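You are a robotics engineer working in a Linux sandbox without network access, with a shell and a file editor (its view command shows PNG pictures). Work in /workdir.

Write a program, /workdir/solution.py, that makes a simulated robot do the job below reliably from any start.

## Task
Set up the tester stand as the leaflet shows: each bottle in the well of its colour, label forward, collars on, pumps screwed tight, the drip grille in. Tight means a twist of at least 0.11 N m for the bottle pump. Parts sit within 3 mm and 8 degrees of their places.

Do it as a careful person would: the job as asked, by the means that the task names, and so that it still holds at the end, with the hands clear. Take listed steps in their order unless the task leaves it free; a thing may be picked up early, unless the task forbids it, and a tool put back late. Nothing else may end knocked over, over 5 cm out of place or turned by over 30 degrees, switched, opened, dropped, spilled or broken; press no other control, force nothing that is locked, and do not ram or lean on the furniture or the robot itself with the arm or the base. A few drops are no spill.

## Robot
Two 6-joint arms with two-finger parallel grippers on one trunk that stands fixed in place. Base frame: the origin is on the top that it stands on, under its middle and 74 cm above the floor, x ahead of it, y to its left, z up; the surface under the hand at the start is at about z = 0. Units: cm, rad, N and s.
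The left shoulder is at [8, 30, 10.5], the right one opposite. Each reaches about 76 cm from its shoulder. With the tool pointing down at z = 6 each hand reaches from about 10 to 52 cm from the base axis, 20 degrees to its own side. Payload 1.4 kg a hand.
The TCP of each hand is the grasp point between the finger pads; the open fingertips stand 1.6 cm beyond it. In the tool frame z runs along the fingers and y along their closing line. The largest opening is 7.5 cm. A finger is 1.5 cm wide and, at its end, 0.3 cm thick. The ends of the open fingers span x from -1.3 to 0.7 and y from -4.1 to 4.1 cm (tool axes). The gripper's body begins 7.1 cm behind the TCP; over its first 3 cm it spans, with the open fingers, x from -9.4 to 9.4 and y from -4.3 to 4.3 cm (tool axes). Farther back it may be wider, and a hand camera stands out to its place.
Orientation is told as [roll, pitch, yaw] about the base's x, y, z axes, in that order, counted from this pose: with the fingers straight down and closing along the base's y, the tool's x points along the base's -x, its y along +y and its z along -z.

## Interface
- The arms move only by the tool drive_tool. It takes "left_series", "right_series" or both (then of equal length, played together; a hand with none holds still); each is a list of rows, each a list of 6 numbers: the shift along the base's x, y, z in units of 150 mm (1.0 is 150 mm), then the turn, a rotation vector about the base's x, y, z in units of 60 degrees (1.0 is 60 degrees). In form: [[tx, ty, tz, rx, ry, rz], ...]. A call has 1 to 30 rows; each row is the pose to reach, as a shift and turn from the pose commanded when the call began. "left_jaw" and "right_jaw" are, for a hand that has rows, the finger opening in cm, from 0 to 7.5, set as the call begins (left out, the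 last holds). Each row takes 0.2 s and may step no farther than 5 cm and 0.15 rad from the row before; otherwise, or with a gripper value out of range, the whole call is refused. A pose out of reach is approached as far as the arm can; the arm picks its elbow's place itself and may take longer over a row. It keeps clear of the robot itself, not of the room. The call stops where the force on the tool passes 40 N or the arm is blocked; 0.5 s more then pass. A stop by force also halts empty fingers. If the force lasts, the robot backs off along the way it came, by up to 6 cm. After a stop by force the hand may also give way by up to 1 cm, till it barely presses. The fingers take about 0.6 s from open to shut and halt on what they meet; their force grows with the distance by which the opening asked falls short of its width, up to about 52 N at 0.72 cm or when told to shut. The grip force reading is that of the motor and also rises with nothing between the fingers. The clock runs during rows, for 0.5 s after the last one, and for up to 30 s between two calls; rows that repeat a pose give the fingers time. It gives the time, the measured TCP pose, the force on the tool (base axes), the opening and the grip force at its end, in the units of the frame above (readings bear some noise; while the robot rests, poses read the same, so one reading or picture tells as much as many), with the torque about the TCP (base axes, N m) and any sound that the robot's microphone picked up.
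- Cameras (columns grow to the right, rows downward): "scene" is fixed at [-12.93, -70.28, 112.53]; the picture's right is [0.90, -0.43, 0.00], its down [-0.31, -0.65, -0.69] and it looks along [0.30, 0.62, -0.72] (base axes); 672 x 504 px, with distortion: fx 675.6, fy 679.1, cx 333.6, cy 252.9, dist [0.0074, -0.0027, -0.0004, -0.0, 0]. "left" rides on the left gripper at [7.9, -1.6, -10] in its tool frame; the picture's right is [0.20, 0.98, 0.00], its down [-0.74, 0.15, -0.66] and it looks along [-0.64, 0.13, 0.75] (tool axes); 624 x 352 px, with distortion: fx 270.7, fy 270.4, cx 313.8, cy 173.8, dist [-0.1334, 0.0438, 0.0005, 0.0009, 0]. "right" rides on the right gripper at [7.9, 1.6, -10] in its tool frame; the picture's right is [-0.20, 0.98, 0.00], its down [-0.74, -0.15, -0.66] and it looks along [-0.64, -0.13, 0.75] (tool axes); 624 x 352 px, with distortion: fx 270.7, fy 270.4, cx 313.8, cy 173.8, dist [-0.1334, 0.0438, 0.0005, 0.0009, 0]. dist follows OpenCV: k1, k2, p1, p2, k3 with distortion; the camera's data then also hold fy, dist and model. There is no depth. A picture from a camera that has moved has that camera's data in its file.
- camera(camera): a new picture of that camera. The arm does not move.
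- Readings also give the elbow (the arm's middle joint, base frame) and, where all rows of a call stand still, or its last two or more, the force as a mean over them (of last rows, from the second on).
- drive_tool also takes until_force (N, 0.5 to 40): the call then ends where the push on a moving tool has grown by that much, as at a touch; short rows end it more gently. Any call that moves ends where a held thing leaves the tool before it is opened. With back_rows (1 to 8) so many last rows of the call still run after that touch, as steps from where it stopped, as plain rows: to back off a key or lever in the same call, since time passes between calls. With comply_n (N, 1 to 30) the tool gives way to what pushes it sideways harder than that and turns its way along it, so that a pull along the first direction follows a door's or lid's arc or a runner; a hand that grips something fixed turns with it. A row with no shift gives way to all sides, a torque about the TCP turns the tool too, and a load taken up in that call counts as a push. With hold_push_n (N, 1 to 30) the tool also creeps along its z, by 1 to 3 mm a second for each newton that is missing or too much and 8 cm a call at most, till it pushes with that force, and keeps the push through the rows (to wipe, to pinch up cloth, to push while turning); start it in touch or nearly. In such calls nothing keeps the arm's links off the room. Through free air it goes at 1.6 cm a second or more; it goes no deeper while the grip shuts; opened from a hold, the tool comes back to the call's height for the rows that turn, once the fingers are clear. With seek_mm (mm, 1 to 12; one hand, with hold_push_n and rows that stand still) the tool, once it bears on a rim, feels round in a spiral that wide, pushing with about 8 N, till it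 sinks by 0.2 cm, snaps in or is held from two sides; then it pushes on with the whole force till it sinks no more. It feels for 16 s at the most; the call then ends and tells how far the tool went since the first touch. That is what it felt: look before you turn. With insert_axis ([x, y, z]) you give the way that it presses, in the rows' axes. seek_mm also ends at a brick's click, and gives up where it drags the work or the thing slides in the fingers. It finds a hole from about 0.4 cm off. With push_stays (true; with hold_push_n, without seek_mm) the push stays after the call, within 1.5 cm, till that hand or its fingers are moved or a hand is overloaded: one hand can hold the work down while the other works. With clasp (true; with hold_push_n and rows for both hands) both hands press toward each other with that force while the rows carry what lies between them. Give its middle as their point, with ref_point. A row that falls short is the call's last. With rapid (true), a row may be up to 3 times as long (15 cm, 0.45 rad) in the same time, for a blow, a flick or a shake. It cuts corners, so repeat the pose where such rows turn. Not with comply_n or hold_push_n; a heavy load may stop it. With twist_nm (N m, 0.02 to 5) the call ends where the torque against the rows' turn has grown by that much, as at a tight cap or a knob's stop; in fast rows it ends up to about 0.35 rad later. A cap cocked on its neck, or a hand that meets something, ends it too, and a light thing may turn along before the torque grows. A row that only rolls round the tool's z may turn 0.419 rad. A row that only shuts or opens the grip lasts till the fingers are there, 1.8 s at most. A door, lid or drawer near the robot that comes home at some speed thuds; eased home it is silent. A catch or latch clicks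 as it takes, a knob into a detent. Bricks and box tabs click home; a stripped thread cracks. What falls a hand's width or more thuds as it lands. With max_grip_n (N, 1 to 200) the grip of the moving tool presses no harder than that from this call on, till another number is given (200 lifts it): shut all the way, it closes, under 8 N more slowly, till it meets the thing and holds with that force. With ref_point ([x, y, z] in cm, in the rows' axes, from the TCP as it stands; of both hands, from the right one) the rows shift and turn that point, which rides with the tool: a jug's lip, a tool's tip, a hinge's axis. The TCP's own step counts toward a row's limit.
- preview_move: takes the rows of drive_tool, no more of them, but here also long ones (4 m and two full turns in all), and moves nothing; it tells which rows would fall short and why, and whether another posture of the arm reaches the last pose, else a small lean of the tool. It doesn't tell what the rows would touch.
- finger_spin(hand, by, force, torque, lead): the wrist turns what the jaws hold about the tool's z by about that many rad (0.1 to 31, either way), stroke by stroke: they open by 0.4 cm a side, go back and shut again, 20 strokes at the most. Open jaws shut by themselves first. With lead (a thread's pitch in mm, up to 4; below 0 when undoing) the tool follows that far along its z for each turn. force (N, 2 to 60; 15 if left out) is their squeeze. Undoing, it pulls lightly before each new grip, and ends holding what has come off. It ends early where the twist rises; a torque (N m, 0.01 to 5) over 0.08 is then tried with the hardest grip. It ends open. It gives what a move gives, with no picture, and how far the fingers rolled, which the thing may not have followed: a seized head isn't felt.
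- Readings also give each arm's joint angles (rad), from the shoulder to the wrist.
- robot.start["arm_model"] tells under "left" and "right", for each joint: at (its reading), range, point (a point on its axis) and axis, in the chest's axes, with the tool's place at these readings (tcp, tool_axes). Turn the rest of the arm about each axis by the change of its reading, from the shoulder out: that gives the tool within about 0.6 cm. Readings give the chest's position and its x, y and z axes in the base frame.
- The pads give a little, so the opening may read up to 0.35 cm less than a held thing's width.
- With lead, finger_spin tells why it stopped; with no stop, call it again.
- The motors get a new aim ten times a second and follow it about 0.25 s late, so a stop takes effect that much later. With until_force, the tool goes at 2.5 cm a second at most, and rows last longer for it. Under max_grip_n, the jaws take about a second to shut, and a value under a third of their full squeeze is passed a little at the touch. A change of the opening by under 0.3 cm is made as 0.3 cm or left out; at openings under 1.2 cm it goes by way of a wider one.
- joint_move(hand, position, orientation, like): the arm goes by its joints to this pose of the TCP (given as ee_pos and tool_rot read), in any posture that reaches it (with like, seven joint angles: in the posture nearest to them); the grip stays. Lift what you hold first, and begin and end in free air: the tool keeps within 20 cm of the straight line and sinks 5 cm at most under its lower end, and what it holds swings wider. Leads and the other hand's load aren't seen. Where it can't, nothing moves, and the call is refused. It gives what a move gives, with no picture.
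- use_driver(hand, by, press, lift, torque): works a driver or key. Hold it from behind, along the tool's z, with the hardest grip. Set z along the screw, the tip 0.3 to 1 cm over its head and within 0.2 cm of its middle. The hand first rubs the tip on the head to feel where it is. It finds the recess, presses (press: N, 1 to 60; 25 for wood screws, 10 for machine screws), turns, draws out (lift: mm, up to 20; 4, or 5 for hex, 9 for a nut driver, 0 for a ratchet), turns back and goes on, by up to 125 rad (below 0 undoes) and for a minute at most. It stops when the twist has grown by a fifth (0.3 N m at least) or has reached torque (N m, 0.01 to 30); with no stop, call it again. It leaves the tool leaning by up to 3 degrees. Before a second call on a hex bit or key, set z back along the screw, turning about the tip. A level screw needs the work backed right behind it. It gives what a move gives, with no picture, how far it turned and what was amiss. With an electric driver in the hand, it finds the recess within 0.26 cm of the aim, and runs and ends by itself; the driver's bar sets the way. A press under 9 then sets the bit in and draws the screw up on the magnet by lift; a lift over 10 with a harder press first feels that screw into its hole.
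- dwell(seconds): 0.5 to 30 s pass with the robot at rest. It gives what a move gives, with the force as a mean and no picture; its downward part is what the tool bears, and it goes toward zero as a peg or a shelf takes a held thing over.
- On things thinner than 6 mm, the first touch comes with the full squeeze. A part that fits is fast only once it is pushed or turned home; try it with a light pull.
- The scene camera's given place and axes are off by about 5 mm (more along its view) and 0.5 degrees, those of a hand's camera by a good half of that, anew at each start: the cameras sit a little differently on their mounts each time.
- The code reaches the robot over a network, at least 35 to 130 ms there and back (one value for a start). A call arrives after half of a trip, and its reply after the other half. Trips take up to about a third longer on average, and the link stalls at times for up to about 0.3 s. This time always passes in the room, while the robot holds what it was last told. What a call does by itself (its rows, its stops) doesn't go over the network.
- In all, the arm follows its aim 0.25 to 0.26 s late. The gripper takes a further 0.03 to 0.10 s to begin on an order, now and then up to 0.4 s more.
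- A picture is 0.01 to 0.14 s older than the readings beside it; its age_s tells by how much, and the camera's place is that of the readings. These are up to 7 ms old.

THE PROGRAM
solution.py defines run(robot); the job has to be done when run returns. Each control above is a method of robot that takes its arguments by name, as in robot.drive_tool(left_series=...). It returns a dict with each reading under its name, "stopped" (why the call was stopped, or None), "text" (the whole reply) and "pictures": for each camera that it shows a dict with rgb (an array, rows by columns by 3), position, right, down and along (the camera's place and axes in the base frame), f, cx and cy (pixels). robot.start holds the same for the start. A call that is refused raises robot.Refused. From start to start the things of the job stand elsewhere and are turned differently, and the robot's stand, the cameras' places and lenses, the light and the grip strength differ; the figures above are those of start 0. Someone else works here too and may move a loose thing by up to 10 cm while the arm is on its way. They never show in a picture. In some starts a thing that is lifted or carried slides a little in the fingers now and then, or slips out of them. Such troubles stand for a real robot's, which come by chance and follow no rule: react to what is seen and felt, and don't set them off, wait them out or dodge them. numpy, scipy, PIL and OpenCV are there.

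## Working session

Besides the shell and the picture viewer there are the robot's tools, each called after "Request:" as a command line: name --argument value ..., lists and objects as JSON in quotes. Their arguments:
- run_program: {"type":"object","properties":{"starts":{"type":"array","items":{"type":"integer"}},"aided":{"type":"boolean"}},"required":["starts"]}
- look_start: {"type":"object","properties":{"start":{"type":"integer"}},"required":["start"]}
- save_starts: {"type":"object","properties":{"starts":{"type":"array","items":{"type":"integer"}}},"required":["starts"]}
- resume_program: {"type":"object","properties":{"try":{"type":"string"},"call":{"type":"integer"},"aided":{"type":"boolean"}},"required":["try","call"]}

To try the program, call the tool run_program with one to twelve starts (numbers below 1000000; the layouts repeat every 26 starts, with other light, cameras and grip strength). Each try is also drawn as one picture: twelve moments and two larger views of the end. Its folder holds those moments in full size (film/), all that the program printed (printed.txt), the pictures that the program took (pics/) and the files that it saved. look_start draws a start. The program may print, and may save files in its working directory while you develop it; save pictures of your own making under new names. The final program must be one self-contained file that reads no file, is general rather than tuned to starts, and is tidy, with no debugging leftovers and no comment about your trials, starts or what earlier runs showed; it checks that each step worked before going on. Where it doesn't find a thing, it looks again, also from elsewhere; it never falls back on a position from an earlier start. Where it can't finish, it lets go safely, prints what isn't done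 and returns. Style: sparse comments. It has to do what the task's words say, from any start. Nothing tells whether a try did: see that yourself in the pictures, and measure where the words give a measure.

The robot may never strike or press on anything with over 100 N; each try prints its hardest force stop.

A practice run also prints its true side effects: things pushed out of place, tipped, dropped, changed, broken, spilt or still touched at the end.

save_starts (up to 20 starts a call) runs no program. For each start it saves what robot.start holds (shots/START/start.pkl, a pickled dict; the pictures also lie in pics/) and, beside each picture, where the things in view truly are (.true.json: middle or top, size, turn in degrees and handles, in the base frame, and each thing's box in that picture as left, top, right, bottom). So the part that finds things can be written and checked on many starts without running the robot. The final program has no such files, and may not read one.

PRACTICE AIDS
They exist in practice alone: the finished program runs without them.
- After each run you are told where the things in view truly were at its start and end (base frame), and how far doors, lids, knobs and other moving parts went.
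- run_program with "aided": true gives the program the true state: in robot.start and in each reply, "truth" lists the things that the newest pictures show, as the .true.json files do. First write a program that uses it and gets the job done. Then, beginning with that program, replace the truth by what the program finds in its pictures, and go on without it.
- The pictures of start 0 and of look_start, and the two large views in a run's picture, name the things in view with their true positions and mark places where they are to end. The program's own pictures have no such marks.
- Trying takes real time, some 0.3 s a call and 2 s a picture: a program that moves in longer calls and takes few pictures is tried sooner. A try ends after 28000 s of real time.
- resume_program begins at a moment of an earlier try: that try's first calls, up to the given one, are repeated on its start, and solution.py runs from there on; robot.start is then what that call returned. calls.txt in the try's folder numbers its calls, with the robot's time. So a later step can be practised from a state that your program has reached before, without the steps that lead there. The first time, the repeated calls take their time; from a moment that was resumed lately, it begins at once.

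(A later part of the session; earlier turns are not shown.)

```bash
cd /workdir/dev; cat p4.py
```

```text
# ---------------------------------------------------------------- keeping clear

FAR = 4.0
MAST = np.array([(0, 0, 2, 6.0)] + [(-0.25 * z, 0, z, 4.0) for z in range(6, 60, 5)])


def distance_to(solid, points):
    d = np.abs((points - solid.frame[:3, 3]) @ solid.frame[:3, :3]) - solid.half
    x, y = d[..., 0] + solid.radius, d[..., 1] + solid.radius
    side = np.hypot(np.maximum(x, 0), np.maximum(y, 0)) + np.minimum(np.maximum(x, y), 0) - solid.radius
    return np.hypot(np.maximum(side, 0), np.maximum(d[..., 2], 0)) + np.minimum(np.maximum(side, d[..., 2]), 0)


class Room:
    """What one arm has to keep clear of: things, and the balls of the mast and the other arm."""

    def __init__(self, hand, things, balls, ground=0.0):
        self.hand, self.balls, self.ground = hand, balls, ground
        self.solids = [(solid, thing.MARGIN * (k == 0)) for thing in things for k, solid in enumerate(thing.solids())]

    def gaps(self, balls):
        """For each set of balls, the least distance to anything but the table, up to FAR."""
        shape, balls = balls.shape[:-1], balls.reshape(-1, 4)
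        gaps = np.full(len(balls), FAR)
        low, high = (balls[:, :3] - balls[:, 3:] - FAR).T.copy(), (balls[:, :3] + balls[:, 3:] + FAR).T.copy()

        def near(centre, size):
            a, b = centre - size, centre + size
            k = np.flatnonzero((low[2] < b[2]) & (low[1] < b[1]) & (high[1] > a[1]))
            return k[(low[0, k] < b[0]) & (high[0, k] > a[0])]

        for solid, margin in self.solids:
            k = near(solid.frame[:3, 3], np.abs(solid.frame[:3, :3]) @ solid.half)
            if len(k):
                gaps[k] = np.minimum(gaps[k], distance_to(solid, balls[k, :3]) - balls[k, 3] - margin)
        for group in self.balls:
            a, b = (group[:, :3] - group[:, 3:]).min(0), (group[:, :3] + group[:, 3:]).max(0)
            k = near((a + b) / 2, (b - a) / 2)
            if len(k):
                gaps[k] = np.minimum(gaps[k], (cdist(balls[k, :3], group[:, :3]) - group[:, 3]).min(1) - balls[k, 3])
        return gaps.reshape(shape).min(-1)

    def clearance(self, q, at_tool, table=0.0):
        """The arm's least distance to the room and to itself; the table counts as that much farther unless it is hit."""
        if not len(q):
            return np.zeros(0)
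        balls = arm_balls(self.hand, q, at_tool)
        own = sum(map(len, LINK_BALLS.values()))
        hand = balls[:, own:]
        column = np.hypot(norm(hand[..., :2] - BASES[self.hand][:2]), np.maximum(hand[..., 2] - 12, 0)) - 6.5 - hand[..., 3]
        folded = norm(hand[:, ::3, None, :3] - balls[:, None, :8, :3]) - hand[:, ::3, None, 3] - balls[:, None, :8, 3]
        tip = forward(self.hand, q)[:, None, :3, 3]
        balls[..., 3] += 0.04 * np.clip(norm(balls[..., :3] - tip) - 3, 0, 25)
        floor = (balls[:, own - 5:, 2] - balls[:, own - 5:, 3]).min(1) - self.ground
        return np.min([self.gaps(balls), floor + table * (floor > -0.05), column.min(1), folded.min((1, 2)) + 0.5], 0)


def travel(a, b):
    """Roughly how many rows it takes from one posture to another."""
    return norm((b - a) * (11, 10, 9, 7, 7, 6))


def route(room, start, goal, at_tool, pool, upright=None):
    """Postures that lead clear of the room from start to goal, high up where that is no long way round."""
    hand = room.hand
    ends = room.clearance(np.array([start, goal]), at_tool, 0.5)

    def between(a, b):
        return a + (b - a) * np.linspace(0, 1, 3 + int(2.2 * travel(a, b)))[:, None]

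    def passable(q):
        tools = forward(hand, q)
        grown = [gap - 0.25 + 0.12 * travel(end, q) for gap, end in zip(ends, (start, goal))]
        good = room.clearance(q, at_tool, 0.5) >= np.minimum(2.2, np.minimum(*grown))
        return good if upright is None else good & (tools[:, 2, :3] @ upright[0] > math.cos(upright[1]))

    raised = [end + (0, -lift, bend, pitch, 0, 0) for end in (start, goal)
              for lift, bend, pitch in ((0.12, 0, 0.1), (0.25, 0, 0.1), (0.3, -0.15, 0.1), (0.45, 0.1, 0.1), (0.5, -0.2, 0.2))]
    raised += [(a + b) / 2 for a, b in zip(raised[:5], raised[5:])]
    nearest = pool[np.argsort(travel(start, pool) + travel(goal, pool))]
    for count in (6, 60, 160):
        nodes = np.r_[raised, nearest[:3 * count:3]]
        nodes = nodes[slack(nodes) > 0.1]
        nodes = np.r_[[start, goal], nodes[passable(nodes)] if len(nodes) else nodes]
        heights = [carry(forward(hand, nodes[:, None] * share + nodes * (1 - share)), at_tool[::9, :3])[..., 2].min(-1)
                   for share in (0.17, 0.5, 0.83)]
        cost = travel(nodes[:, None], nodes) * (1 + 0.15 * np.clip(13 - np.array(heights), 0, 13).mean(0)) + 3
        known = set()
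        for _ in range(40 + count):
            before = dijkstra(cost, indices=0, return_predecessors=True)[1]
            if before[1] < 0:
                break
            way = [1]
            while way[0]:
                way.insert(0, before[way[0]])
            for a, b in zip(way, way[1:]):
                if (a, b) not in known and not passable(between(nodes[a], nodes[b])).all():
                    cost[a, b] = cost[b, a] = np.inf
                    break
                known.add((a, b))
            else:
                return nodes[way[1:]]
    return None


# ---------------------------------------------------------------- driving an arm

class Trouble(Exception):
    """A step did not work; it is looked at and tried anew."""


class HemmedIn(Trouble):
    def __init__(self, arm):
        super().__init__(f"the {arm.hand} arm finds no free way")
        self.arm = arm


class Arm:
    """Joint angles are true ones unless they are called readings; the aim is what the motors are reckoned to be told."""

    def __init__(self, robot, hand, calibration):
        self.robot, self.hand, self.calibration = robot, hand, calibration
        self.read(robot.start)
        self.aim, self.lost, self.sharp, self.setbacks = self.reading.copy(), True, 1.0, 0
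        self.load, self.grip, self.seized, self.span = None, np.eye(4), np.eye(4), 0.0
        self.error, self.parked = np.eye(4), False

    def read(self, reply):
        self.reply, hand = reply, self.hand
        self.shown = pose(reply[hand + "_ee_pos"], Rotation.from_euler("xyz", reply[hand + "_tool_rot"]).as_matrix() @ TOOL_DOWN)
        self.reading = inverse(hand, self.shown)[0]
        joints = joints_read(hand, reply[hand + "_joint angles"])
        if np.abs(self.reading - joints).max() > 0.02:
            self.reading = joints
        self.width = reply[hand + "_gripper_width"]

    @property
    def zeros(self):
        return self.calibration.zeros(self.hand)

    @property
    def q(self):
        return self.reading + self.zeros

    @property
    def tool(self):
        return self.error @ forward(self.hand, self.q)

    def solve(self, tools):
        return inverse(self.hand, tools, self.zeros)

    def balls(self, width=None):
        balls = gripper_balls(self.hand, self.width if width is None else width)
        if self.load is None:
            return balls
        return np.r_[balls, np.c_[carry(self.grip, self.load.skin), np.zeros(len(self.load.skin))]]

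    def friction(self, q):
        """How far each joint stays behind its aim; the shoulder's share grows with the weight that it bears."""
        frames = links(self.hand, q)
        lever = sum(share * norm(frames[k][..., :2, 3] - BASES[self.hand][:2]) for k, share in ((2, 0.18), (3, 0.36), (5, 0.36), (6, 0.1)))
        out = np.tile([0.0055, 0, 0.014, 0.0125, 0.0145, 0.012], (len(q), 1))
        out[:, 1] = 0.0008 * np.maximum(lever - 4, 6)
        return out

    def send(self, aims, jaw=None, **options):
        aims = list(np.clip(aims, LOWER + 0.003, UPPER - 0.003))
        chain, k = [self.aim] + aims, 0
        while k < len(chain) - 1:
            step = displacement(*forward(self.hand, chain[k:k + 2]))
            if norm(step[:3]) > 4.9 or norm(step[3:]) > 0.147:
                chain.insert(k + 1, (chain[k] + chain[k + 1]) / 2)
            else:
                k += 1
        if jaw is not None:
            options[self.hand + "_jaw"] = float(np.clip(jaw, 0, 7.5))
        for part in np.array_split(chain[1:], (len(chain) + 28) // 30):
            rows = displacement(forward(self.hand, self.aim), forward(self.hand, part)) / np.repeat([15, PI / 3], 3)
            self.read(self.robot.drive_tool(**{self.hand + "_series": rows.tolist()}, **options))
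            self.aim = part[-1]
            if self.reply["stopped"]:
                self.aim, self.lost = self.reading.copy(), True
                return self.reply["stopped"]
        return None

    def lead(self, path):
        """The aims for a path of postures: past each by what the joints' friction takes."""
        path = np.array(path) - self.zeros
        senses, sense = [], np.zeros(6)
        for step in np.diff(np.r_[[self.reading], path], axis=0):
            sense = np.where(np.abs(step) > 0.0012 / min(len(path), 4), np.sign(step), sense)
            senses.append(sense)
        return path + self.friction(path) * np.array(senses), sense

    def follow(self, path, free=True, **options):
        """Drives through postures, one a row; in free air, where it ends tells what the aim truly is."""
        aims, sense = self.lead(path)
        stopped = self.send(np.r_[aims, aims[-1:]], **options)
        if stopped:
            raise Trouble(f"the {self.hand} arm was stopped: {stopped}")
        if free:
            lag, friction = self.aim - self.reading, self.friction(self.reading[None])[0]
            short = np.where(sense != 0, lag - friction * sense, lag - np.clip(lag, -friction, friction))
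            self.aim = self.aim - short * np.where(self.lost | (np.abs(short) > 0.011), 0.9, 0.45)
            self.lost = False

    def glide(self, postures, pace=1.0, **options):
        path = [self.q]
        for q in postures:
            tools = forward(self.hand, path[-1] + (q - path[-1]) * np.linspace(0, 1, 9)[:, None])
            steps = displacement(tools[:-1], tools[1:])
            rows = 8 * max(norm(steps[:, :3]).max() / 4.6, norm(steps[:, 3:]).max() / 0.138)
            rows = max(rows, np.abs(q - path[-1]).max() / 0.2) / pace
            path += list(np.linspace(path[-1], q, 2 + int(rows))[1:]) + [q]
        self.follow(path[1:-1], **options)

    def line(self, tool, speed=8.0, **options):
        """Drives straight to a pose of the tool, at that many cm a second."""
        step = displacement(self.tool, tool)
        rows = 1 + int(5 * max(norm(step[:3]), 20 * norm(step[3:])) / speed)
        path, margin = self.solve(inv(self.error) @ blend(self.tool, tool, np.arange(1, rows + 1) / rows))
        if margin.min() < -0.03:
            raise Trouble(f"the {self.hand} arm can't reach so far")
        self.follow(path, **options)

    def miss(self, tool, marks, weights=(1, 1, 0.4)):
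        """How far the worst of some points of the tool is from where that pose has it."""
        return norm((carry(self.tool, marks) - carry(tool, marks)) * weights).max()

    def settle(self, tool, within, marks=np.outer([-3, 1], EZ), weights=(1, 1, 0.4)):
        for _ in range(4):
            if self.miss(tool, marks, weights) < within:
                break
            self.line(tool)

    def jaws(self, width, force=200):
        if self.send([self.aim], width, max_grip_n=force):
            raise Trouble(f"the {self.hand} fingers were stopped")

    def let_go(self, width):
        self.jaws(width)
        self.aim, self.lost, self.load = self.reading.copy(), True, None
```

```bash
cd /workdir/dev; cat p7.py
```

```text
# ---------------------------------------------------------------- keeping track of the things

JITTER = np.diag(np.square([0.25, 0.25, 0.18, 0.012, 0.012, 0.02]))
LEGIBLE = 0.35


class Lookout(Rig):
    """Finds the things, and finds them again when they have moved. A thing is sure once it was seen well from near."""

    def __init__(self, robot):
        super().__init__(robot)
        self.random, self.blanks = np.random.default_rng(0), {}
        self.tags = np.zeros((4, 4))
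        self.cells, self.scanned, self.bare = np.zeros((0, 3)), np.zeros(0), 0.0

    def of_kind(self, kind, colour=None):
        return [thing for thing in self.things if isinstance(thing, kind) and colour in (None, thing.colour)]

    def missing(self):
        wanted = [(Bottle, colour, 1) for colour in COLOURS] + [(Collar, None, 4), (Pump, None, 4), (Grille, None, 1)]
        return [(kind, colour) for kind, colour, count in wanted if sum(t.sure for t in self.of_kind(kind, colour)) < count]

    def on_table(self, points):
        """Whether points lie on the table round the stand, where an arm can get at them."""
        x, y, _ = carry(inv(self.stand.pose), points).T
        out = np.min([norm(points[:, :2] - base[:2]) for base in BASES.values()], 0)
        return (np.abs(x + 4) < 60) & (np.abs(y + 4) < 34) & (out > 7) & (out < 80) & (norm(points[:, :2]) > 6)

    def is_bare(self, points):
        """Whether the table itself has been seen all round under points."""
        bare = cv2.erode(cv2.morphologyEx(self.bare, cv2.MORPH_CLOSE, np.ones((5, 5))), np.ones((7, 7)))
        return sample(bare, (points[..., :2] - AREA[0])[..., ::-1]) > 0.7

    def floors(self, picture, uv, z):
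        """The points seen at a pixel that are z above the table or above the stand's top."""
        spots = [picture.on_level(uv, z + level)[0] for level in (0, Stand.TOP)]
        low, high = [(np.abs(point(inv(self.stand.pose), p)[:2]) < (Stand.LENGTH, Stand.DEPTH)).all() for p in spots]
        return spots[1:] if low else spots if high else spots[:1]

    def in_view(self, picture, thing):
        marks = carry(thing.pose, thing.skin)
        return np.mean(picture.shows(picture.project(marks)) & ~self.covers(thing).block(picture.pose[:3, 3], marks))

    def unexplained(self, picture, kind):
        mask = picture.hidden.copy()
        clouds = [corners(s) for t in self.standing() if t.sure and isinstance(t, (kind, Leaflet)) for s in t.solids()]
        clouds += [corners(s) for arm in self.arms.values() if arm.load for s in arm.load.solids(arm.tool @ arm.grip)]
        if kind in (Bottle, Collar):
            clouds.append(carry(self.stand.pose, grid([-15, 15], [-0.9, 0.2], [Stand.TOP])))
            if point(inv(self.stand.pose), picture.pose[:3, 3])[1] < -Stand.DEPTH:
                clouds.append(carry(self.stand.pose, grid([-16, 16], [-Stand.DEPTH], [0, Stand.TOP])))
        for cloud in clouds:
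            picture.hide(cloud, 2, mask)
        return mask < 0.5

    def candidates(self, picture, kind, colour):
        """Things of one kind, fitted to what is still unexplained in the picture."""
        covers = self.covers()
        for starts, spread in GUESSES[kind](picture, self.unexplained(picture, kind), colour, self.floors):
            thing = kind(starts[0], colour)
            if self.on_table(thing.centre[None])[0] and self.in_view(picture, thing) > 0.15:
                fit = fit_thing(thing, picture, starts, spread, 1.8 if kind is Bottle else 0.9, covers)
                thing.pose, thing.spread = fit.pose, fit.covariance
                thing.merit = fit.quality ** 2 * fit.share * thing.odds(fit.pose) * min(picture.scale(thing.centre), 14)
                if fit.quality > (0.2 if kind is Grille else 0.38) and fit.support > 6:
                    yield thing, fit

    def judge(self, thing, fit, picture):
        """Reads a bottle's label or a pump's spout, and tells whether the picture leaves no doubt about the thing."""
        scale = picture.scale(thing.centre)
        if isinstance(thing, Pump) and scale > 11 and fit.quality > 0.4:
            turn = spout_turn(picture, thing.pose, [t for t in self.of_kind(Pump) if t.sure and norm(t.centre - thing.centre) > 2.5])
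            if abs(turn) > 0.35:
                other = Fit(thing.draw, thing.pose @ flat(0, 0, turn), [picture], thing.spread + JITTER, (3, 2, 2), covers=self.covers(thing))
                thing.pose = other.pose if other.support > fit.support + 5 else thing.pose
        if isinstance(thing, Bottle) and scale > 6.5 and fit.quality > 0.5:
            thing.label += label_evidence(picture, thing, self.covers(thing))
            if thing.label < 0:
                thing.pose, thing.label = thing.pose @ flat(0, 0, PI), -thing.label
        if isinstance(thing, Grille):
            return fit.quality > 0.55 and fit.share > 0.4 and scale > 7 and count_slots(picture, thing.pose, self.covers(thing)) == 0
        eased = 0.04 * min(len(thing.views), 3)
        return (fit.quality > 0.58 - eased and fit.share > 0.6 - 1.5 * eased and scale > 9 - 12 * eased
                and (thing.label > LEGIBLE or len(thing.views) > 2 or not isinstance(thing, Bottle)))

    def discover(self, picture, kind, colour):
        found = sorted(self.candidates(picture, kind, colour), key=lambda item: -item[0].merit)
        stale = [old for old in self.of_kind(kind, colour) if not old.sure]
        apart = {Grille: 15.0, Bottle: 5.0}.get(kind, 2.8)
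        for thing, fit in found:
            rivals = [old for old in self.of_kind(kind, colour) if norm(old.centre - thing.centre) < apart]
            if any(old not in stale for old in rivals):
                continue
            stale = [old for old in stale if old not in rivals]
            for old in rivals:
                if isinstance(thing, Bottle) and old.pose[:3, 0] @ thing.pose[:3, 0] < 0:
                    thing.pose = thing.pose @ flat(0, 0, PI)
                thing.views, thing.failures = old.views, old.failures
                thing.label = old.label * (abs(old.pose[:3, 0] @ thing.pose[:3, 0]) > 0.85)
            thing.sure = self.judge(thing, fit, picture) and (kind, colour) in self.missing()
            if thing.sure or all(thing.merit > 0.8 * old.merit for old in rivals):
                self.things = [old for old in self.things if old not in rivals] + [thing]
        for old in stale:
            if picture.camera != "scene" and picture.scale(old.centre) > 6 and self.in_view(picture, old) > 0.7:
                old.merit *= 0.3
        keep = (kind, colour) in self.missing()
        self.things = [t for t in self.things if t.sure or t not in self.of_kind(kind, colour) or (keep and t.merit > 0.15)]

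    def refit(self, thing, picture, slack=1.0):
        """Fits a known thing anew; None where the picture shows too little of it."""
        if self.in_view(picture, thing) < 0.2:
            return None
        starts = [thing.pose] + ([align_grille(picture, thing.pose, 0.6)] if isinstance(thing, Grille) else [])
        fit = fit_thing(thing, picture, starts, thing.spread + slack ** 2 * JITTER, 0.5 + 0.3 * slack, self.covers(thing), thing.pose)
        return fit if fit.share > 0.2 and fit.expected > 10 else None

    def check(self, thing, picture):
        """Follows a sure thing in a new picture; tells whether it was seen where it should be."""
        scale = picture.scale(thing.centre)
        if picture.camera == "scene":
            fit = self.refit(thing, picture, 2.0)
        else:
            fit = self.refit(thing, picture) if scale > 7 else None
        if fit is None:
            return False
        if fit.quality > 0.42 and fit.strain < 5:
            if scale > 8 and picture.camera != "scene" and fit.share > 0.3:
                thing.pose, thing.spread = fit.pose, fit.covariance
                self.judge(thing, fit, picture)
            return True
        if fit.share > 0.5 and (scale > 9 or fit.quality < (0.03 if isinstance(thing, Grille) else 0.2)):
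            self.doubt(thing)
        return False

    def doubt(self, thing):
        """The thing may have moved: it is looked for anew, beginning round its last place."""
        thing.sure, thing.seated, thing.merit, thing.label, thing.views = False, False, 1.5, 0.0, []
        self.scanned *= np.where(norm(self.cells - thing.centre) < 16, 0.0, 0.8)

    def notice(self, picture):
        """Brings all that is known up to date with a picture; gives the things that it confirms."""
        confirmed = [t for t in self.standing(self.stand, *self.fixtures) if t.sure and not t.seated and self.check(t, picture)]
        for kind, colour in self.missing():
            self.discover(picture, kind, colour)
        eye = picture.pose[:3, 3]
        seen = picture.shows(picture.project(self.cells)) & ~self.covers().block(eye, self.cells)
        sharpness = np.minimum(picture.scale(self.cells) * np.sqrt(np.abs(unit(eye - self.cells)[:, 2])) / 7, 1)
        self.scanned = np.maximum(self.scanned, seen * sharpness * (0.6 if picture.camera == "scene" else 1))
        xs, ys, uv = from_above(picture, 1.0, 0.0)
        hidden = self.covers().block(eye, grid(xs, ys, [0])).reshape(uv.shape[:2]) | ~picture.shows(uv)
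        self.bare = np.maximum(self.bare, sample(picture.mask("table"), uv) * ~hidden, dtype=np.float32)
        for fixture in self.fixtures:
            if isinstance(fixture, (Rack, Leaflet)) and picture.camera != "scene" and picture.scale(fixture.centre) > 5:
                fit = fit_thing(fixture, picture, [fixture.pose], fixture.spread + JITTER * 0.2, 2.0, self.covers(fixture))
                if fit.quality > 0.45 and fit.support > 15:
                    fixture.pose, fixture.spread = flat(*fit.pose[:2, 3], yaw_of(fit.pose)), fit.covariance + JITTER * 0.5
        return confirmed

    def best_view(self, arms, points, gain, avoid=()):
        """The arm and posture whose picture gains most; gain(scales, directions) rates each point from each posture."""
        options = []
        for arm in arms:
            pool, blank = self.pools[arm.hand], self.blanks[arm.hand]
            pool = pool[self.random.random(len(pool)) < min(1.0, 150 / len(points) + 0.2)]
            cameras = forward(arm.hand, pool) @ self.calibration.mount(arm.hand)
            local = carry(inv(cameras), points)
            scales = blank.focal[0] / norm(local) * blank.shows(blank.lens(local))
            directions = unit(cameras[:, None, :3, 3] - points)
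            effort = 1 + travel(arm.q, pool) / 45 + 0.25 * (not self.other(arm).parked)
            for q in avoid:
                effort *= 1 + 3 * np.exp(-0.5 * (norm(pool - q) / 0.7) ** 2)
            gains = gain(scales, directions) / effort[:, None]
            best = np.argsort(-gains.sum(1))[:90]
            best = best[self.room(arm).clearance(pool[best], arm.balls(7.5)) > 2.3][:25]
            options += [(gains[k], cameras[k, :3, 3], arm, pool[k]) for k in best]
        covers = Covers([s for t in self.standing() if t.sure and not isinstance(t, Collar) for s in t.solids()])
        worth = [gains[~covers.block(eye, points)].sum() for gains, eye, _, _ in options]
        if not options or max(worth) <= 0:
            raise Trouble("no free place to look from")
        return options[int(np.argmax(worth))][2:]

    def look_from(self, arm, q):
        self.go(arm, q, 7.5)
        picture = self.look(arm.hand)
        return picture, self.notice(picture)

    def look_for(self, kinds):
        """One more picture, from where it helps most with unsure things of these kinds and with unseen table."""
        lacking = [(kind, colour) for kind, colour in self.missing() if kind in kinds]
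        unsure = [t for t in self.things if not t.sure and (type(t), t.colour) in lacking]
        unsure = sorted(unsure, key=lambda t: -t.merit * 0.6 ** len(t.views))[:14]
        marks = [carry(t.pose, t.skin[np.linspace(0, len(t.skin) - 1, 6).astype(int)] * 1.15) + 0.4 * EZ for t in unsure]
        if self.scanned.mean() > 0.85:
            self.scanned *= 0.4

        def gain(scales, directions):
            gains = np.zeros(scales.shape)
            for k, thing in enumerate(unsure):
                own = slice(6 * k, 6 * k + 6)
                way = directions[:, own].mean(1)
                appeal = min(thing.merit, 2.0) * 0.6 ** len(thing.views) * (0.3 + (scales[:, own] > 0).mean(1) ** 3)
                for earlier in thing.views:
                    appeal = appeal * np.minimum(0.15 + angle_between(way, earlier), 1)
                if isinstance(thing, Bottle):
                    appeal = appeal * (0.3 + np.minimum(1.4 * np.abs(way @ thing.pose[:3, 1]), 0.7))
                gains[:, own] = appeal[:, None] * np.clip((scales[:, own] - 5) / 6, 0, 1) ** 2
            rest = slice(6 * len(unsure), None)
            sharpness = np.minimum(scales[:, rest] * np.sqrt(np.abs(directions[:, rest, 2])) / 7, 1)
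            gains[:, rest] = 0.06 * np.maximum(sharpness - self.scanned, 0) * (1.2 - self.scanned)
            return gains

        arm, q = self.best_view(self.arms.values(), np.concatenate(marks + [self.cells]), gain)
        self.go(arm, q, 7.5)
        picture = self.look(arm.hand)
        for thing in unsure:
            if picture.scale(thing.centre) > 6 and picture.shows(picture.project(thing.centre)):
                thing.views.append(unit(picture.pose[:3, 3] - thing.centre))
        self.notice(picture)

    def search(self, *kinds, pictures=30):
        """Looks round until all things of these kinds are sure."""
        for _ in range(pictures):
            if not any(kind in kinds for kind, _ in self.missing()):
                return True
            self.look_for(kinds)
        return False

    def find_stand(self):
        fits = []
        for swings in ((0.8, 0.8), (1.6, 1.6), (0.0, 0.0), (1.6, 0.0), (0.0, 1.6)):
            for arm, swing in zip(self.arms.values(), swings):
                arm.glide([self.resting(arm, 0.0), self.resting(arm, swing)], jaw=7.5)
                arm.parked = swing == 0.8
            picture = self.look("scene")
            guesses = guess_stands(picture)
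            fits.append(fit_thing(Stand(guesses[0]), picture, guesses, (2, 2, 0.8, 0.009, 0.009, 0.06), 1.5))
            if fits[-1].quality > 0.42 and fits[-1].share > 0.8:
                break
        fit = max(fits, key=lambda fit: fit.quality * fit.share)
        if fit.quality * fit.share < 0.2:
            raise Trouble("the stand is not in sight")
        self.stand = Stand(flat(*fit.pose[:2, 3], yaw_of(fit.pose)))
        self.stand.sure, self.calibration.origin = True, self.stand.pose

    def read_tags(self, picture):
        """Notes the colours of the tags in front of the wells; the wells get theirs once three are plain."""
        uv = picture.project(carry(self.stand.pose, Stand.TAGS[:, None] + grid([-1.5, -0.5, 0.5, 1.5], [0], [0])))
        self.tags += [(sample(picture.mask(colour), uv) * picture.shows(uv)).mean(1) for colour in COLOURS]
        order = max(itertools.permutations(range(4)), key=lambda order: self.tags[order, range(4)].sum())
        if (self.tags[order, range(4)] > 0.6 * self.tags.sum(0) + 0.2).sum() >= 3:
            self.stand.colours = [COLOURS[k] for k in order]

    def get_bearings(self):
        """Finds the stand and what is round it, and learns how the cameras sit on the hands."""
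        fingers = {hand: [self.develop(hand, self.robot.start["pictures"][hand])] for hand in HANDS}
        self.find_stand()
        for hand in HANDS:
            fingers[hand].append(self.develop(hand, self.robot.camera(camera=hand)["pictures"][hand]))
            self.calibration.see_fingers(hand, fingers[hand])
            blank = self.blanks[hand] = fingers[hand][1]
            blank.hidden, blank.pose = np.zeros_like(blank.hidden), self.calibration.mount(hand)
            blank.hidden[:8], blank.hidden[290:], blank.hidden[:, :10], blank.hidden[:, -10:] = 1, 1, 1, 1
            for cloud in finger_clouds(7.5):
                blank.hide(cloud, 8)
        cells = grid(*(np.arange(*ends, 3.5) for ends in AREA.T), [1.2])
        scene, at = self.look("scene"), self.stand.pose
        leaflet, rack = Leaflet(at), Rack(at @ Rack.BESIDE_STAND)
        starts = [at @ flat(x, y, 0.03) for x in np.arange(-14, 23, 4) for y in (27, 30, 33)]
        fit = fit_thing(leaflet, scene, starts, (3, 2, 0.1, 0.003, 0.003, 0.08), 3)
        leaflet.pose, leaflet.spread = fit.pose, np.diag(np.square((1.5, 1.5, 0.1, 0.003, 0.003, 0.03)))
        rack.spread = np.diag(np.square((0.4, 0.4, 0.1, 0.003, 0.003, 0.01)))
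        self.fixtures = [leaflet, rack, Wall(at @ flat(0, max((inv(at) @ fit.pose)[1, 3], 30) + 11))]
        for fixture in self.fixtures:
            fixture.sure = True
        inside = np.min([distance_to(s, cells) for t in self.fixtures for s in t.solids()], 0) < 0.5
        cells[distance_to(self.stand.solids()[0], cells) < 0, 2] += Stand.TOP
        self.cells = cells[self.on_table(cells) & ~inside]
        self.scanned = np.zeros(len(self.cells))
        self.notice(scene)

    def calibrate_both(self):
        for arm in sorted(self.arms.values(), key=lambda arm: norm(BASES[arm.hand] - self.stand.pose[:3, 3])):
            self.calibrate(arm)
        if "tag" in self.stand.colours:
            raise Trouble("the colours of the wells can't be read")

    def calibrate(self, arm):
        marks = np.r_[Stand.TAGS, Stand.TAGS, grid([-16, 16], [-6, 6], [Stand.TOP])] + 0.3 * EZ
        visited = []
        while len(visited) < 8 and (sum(s[0] == arm.hand for s in self.calibration.sightings) < 4 or "tag" in self.stand.colours):
            _, q = self.best_view([arm], carry(self.stand.pose, marks), lambda scales, directions: np.minimum(scales, 11)
                                  * np.minimum(directions[..., 2], 0.7), visited)
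            visited.append(q)
            self.read_tags(self.look_from(arm, q)[0])
            if len(visited) == 2:
                self.notice(self.look("scene"))
```

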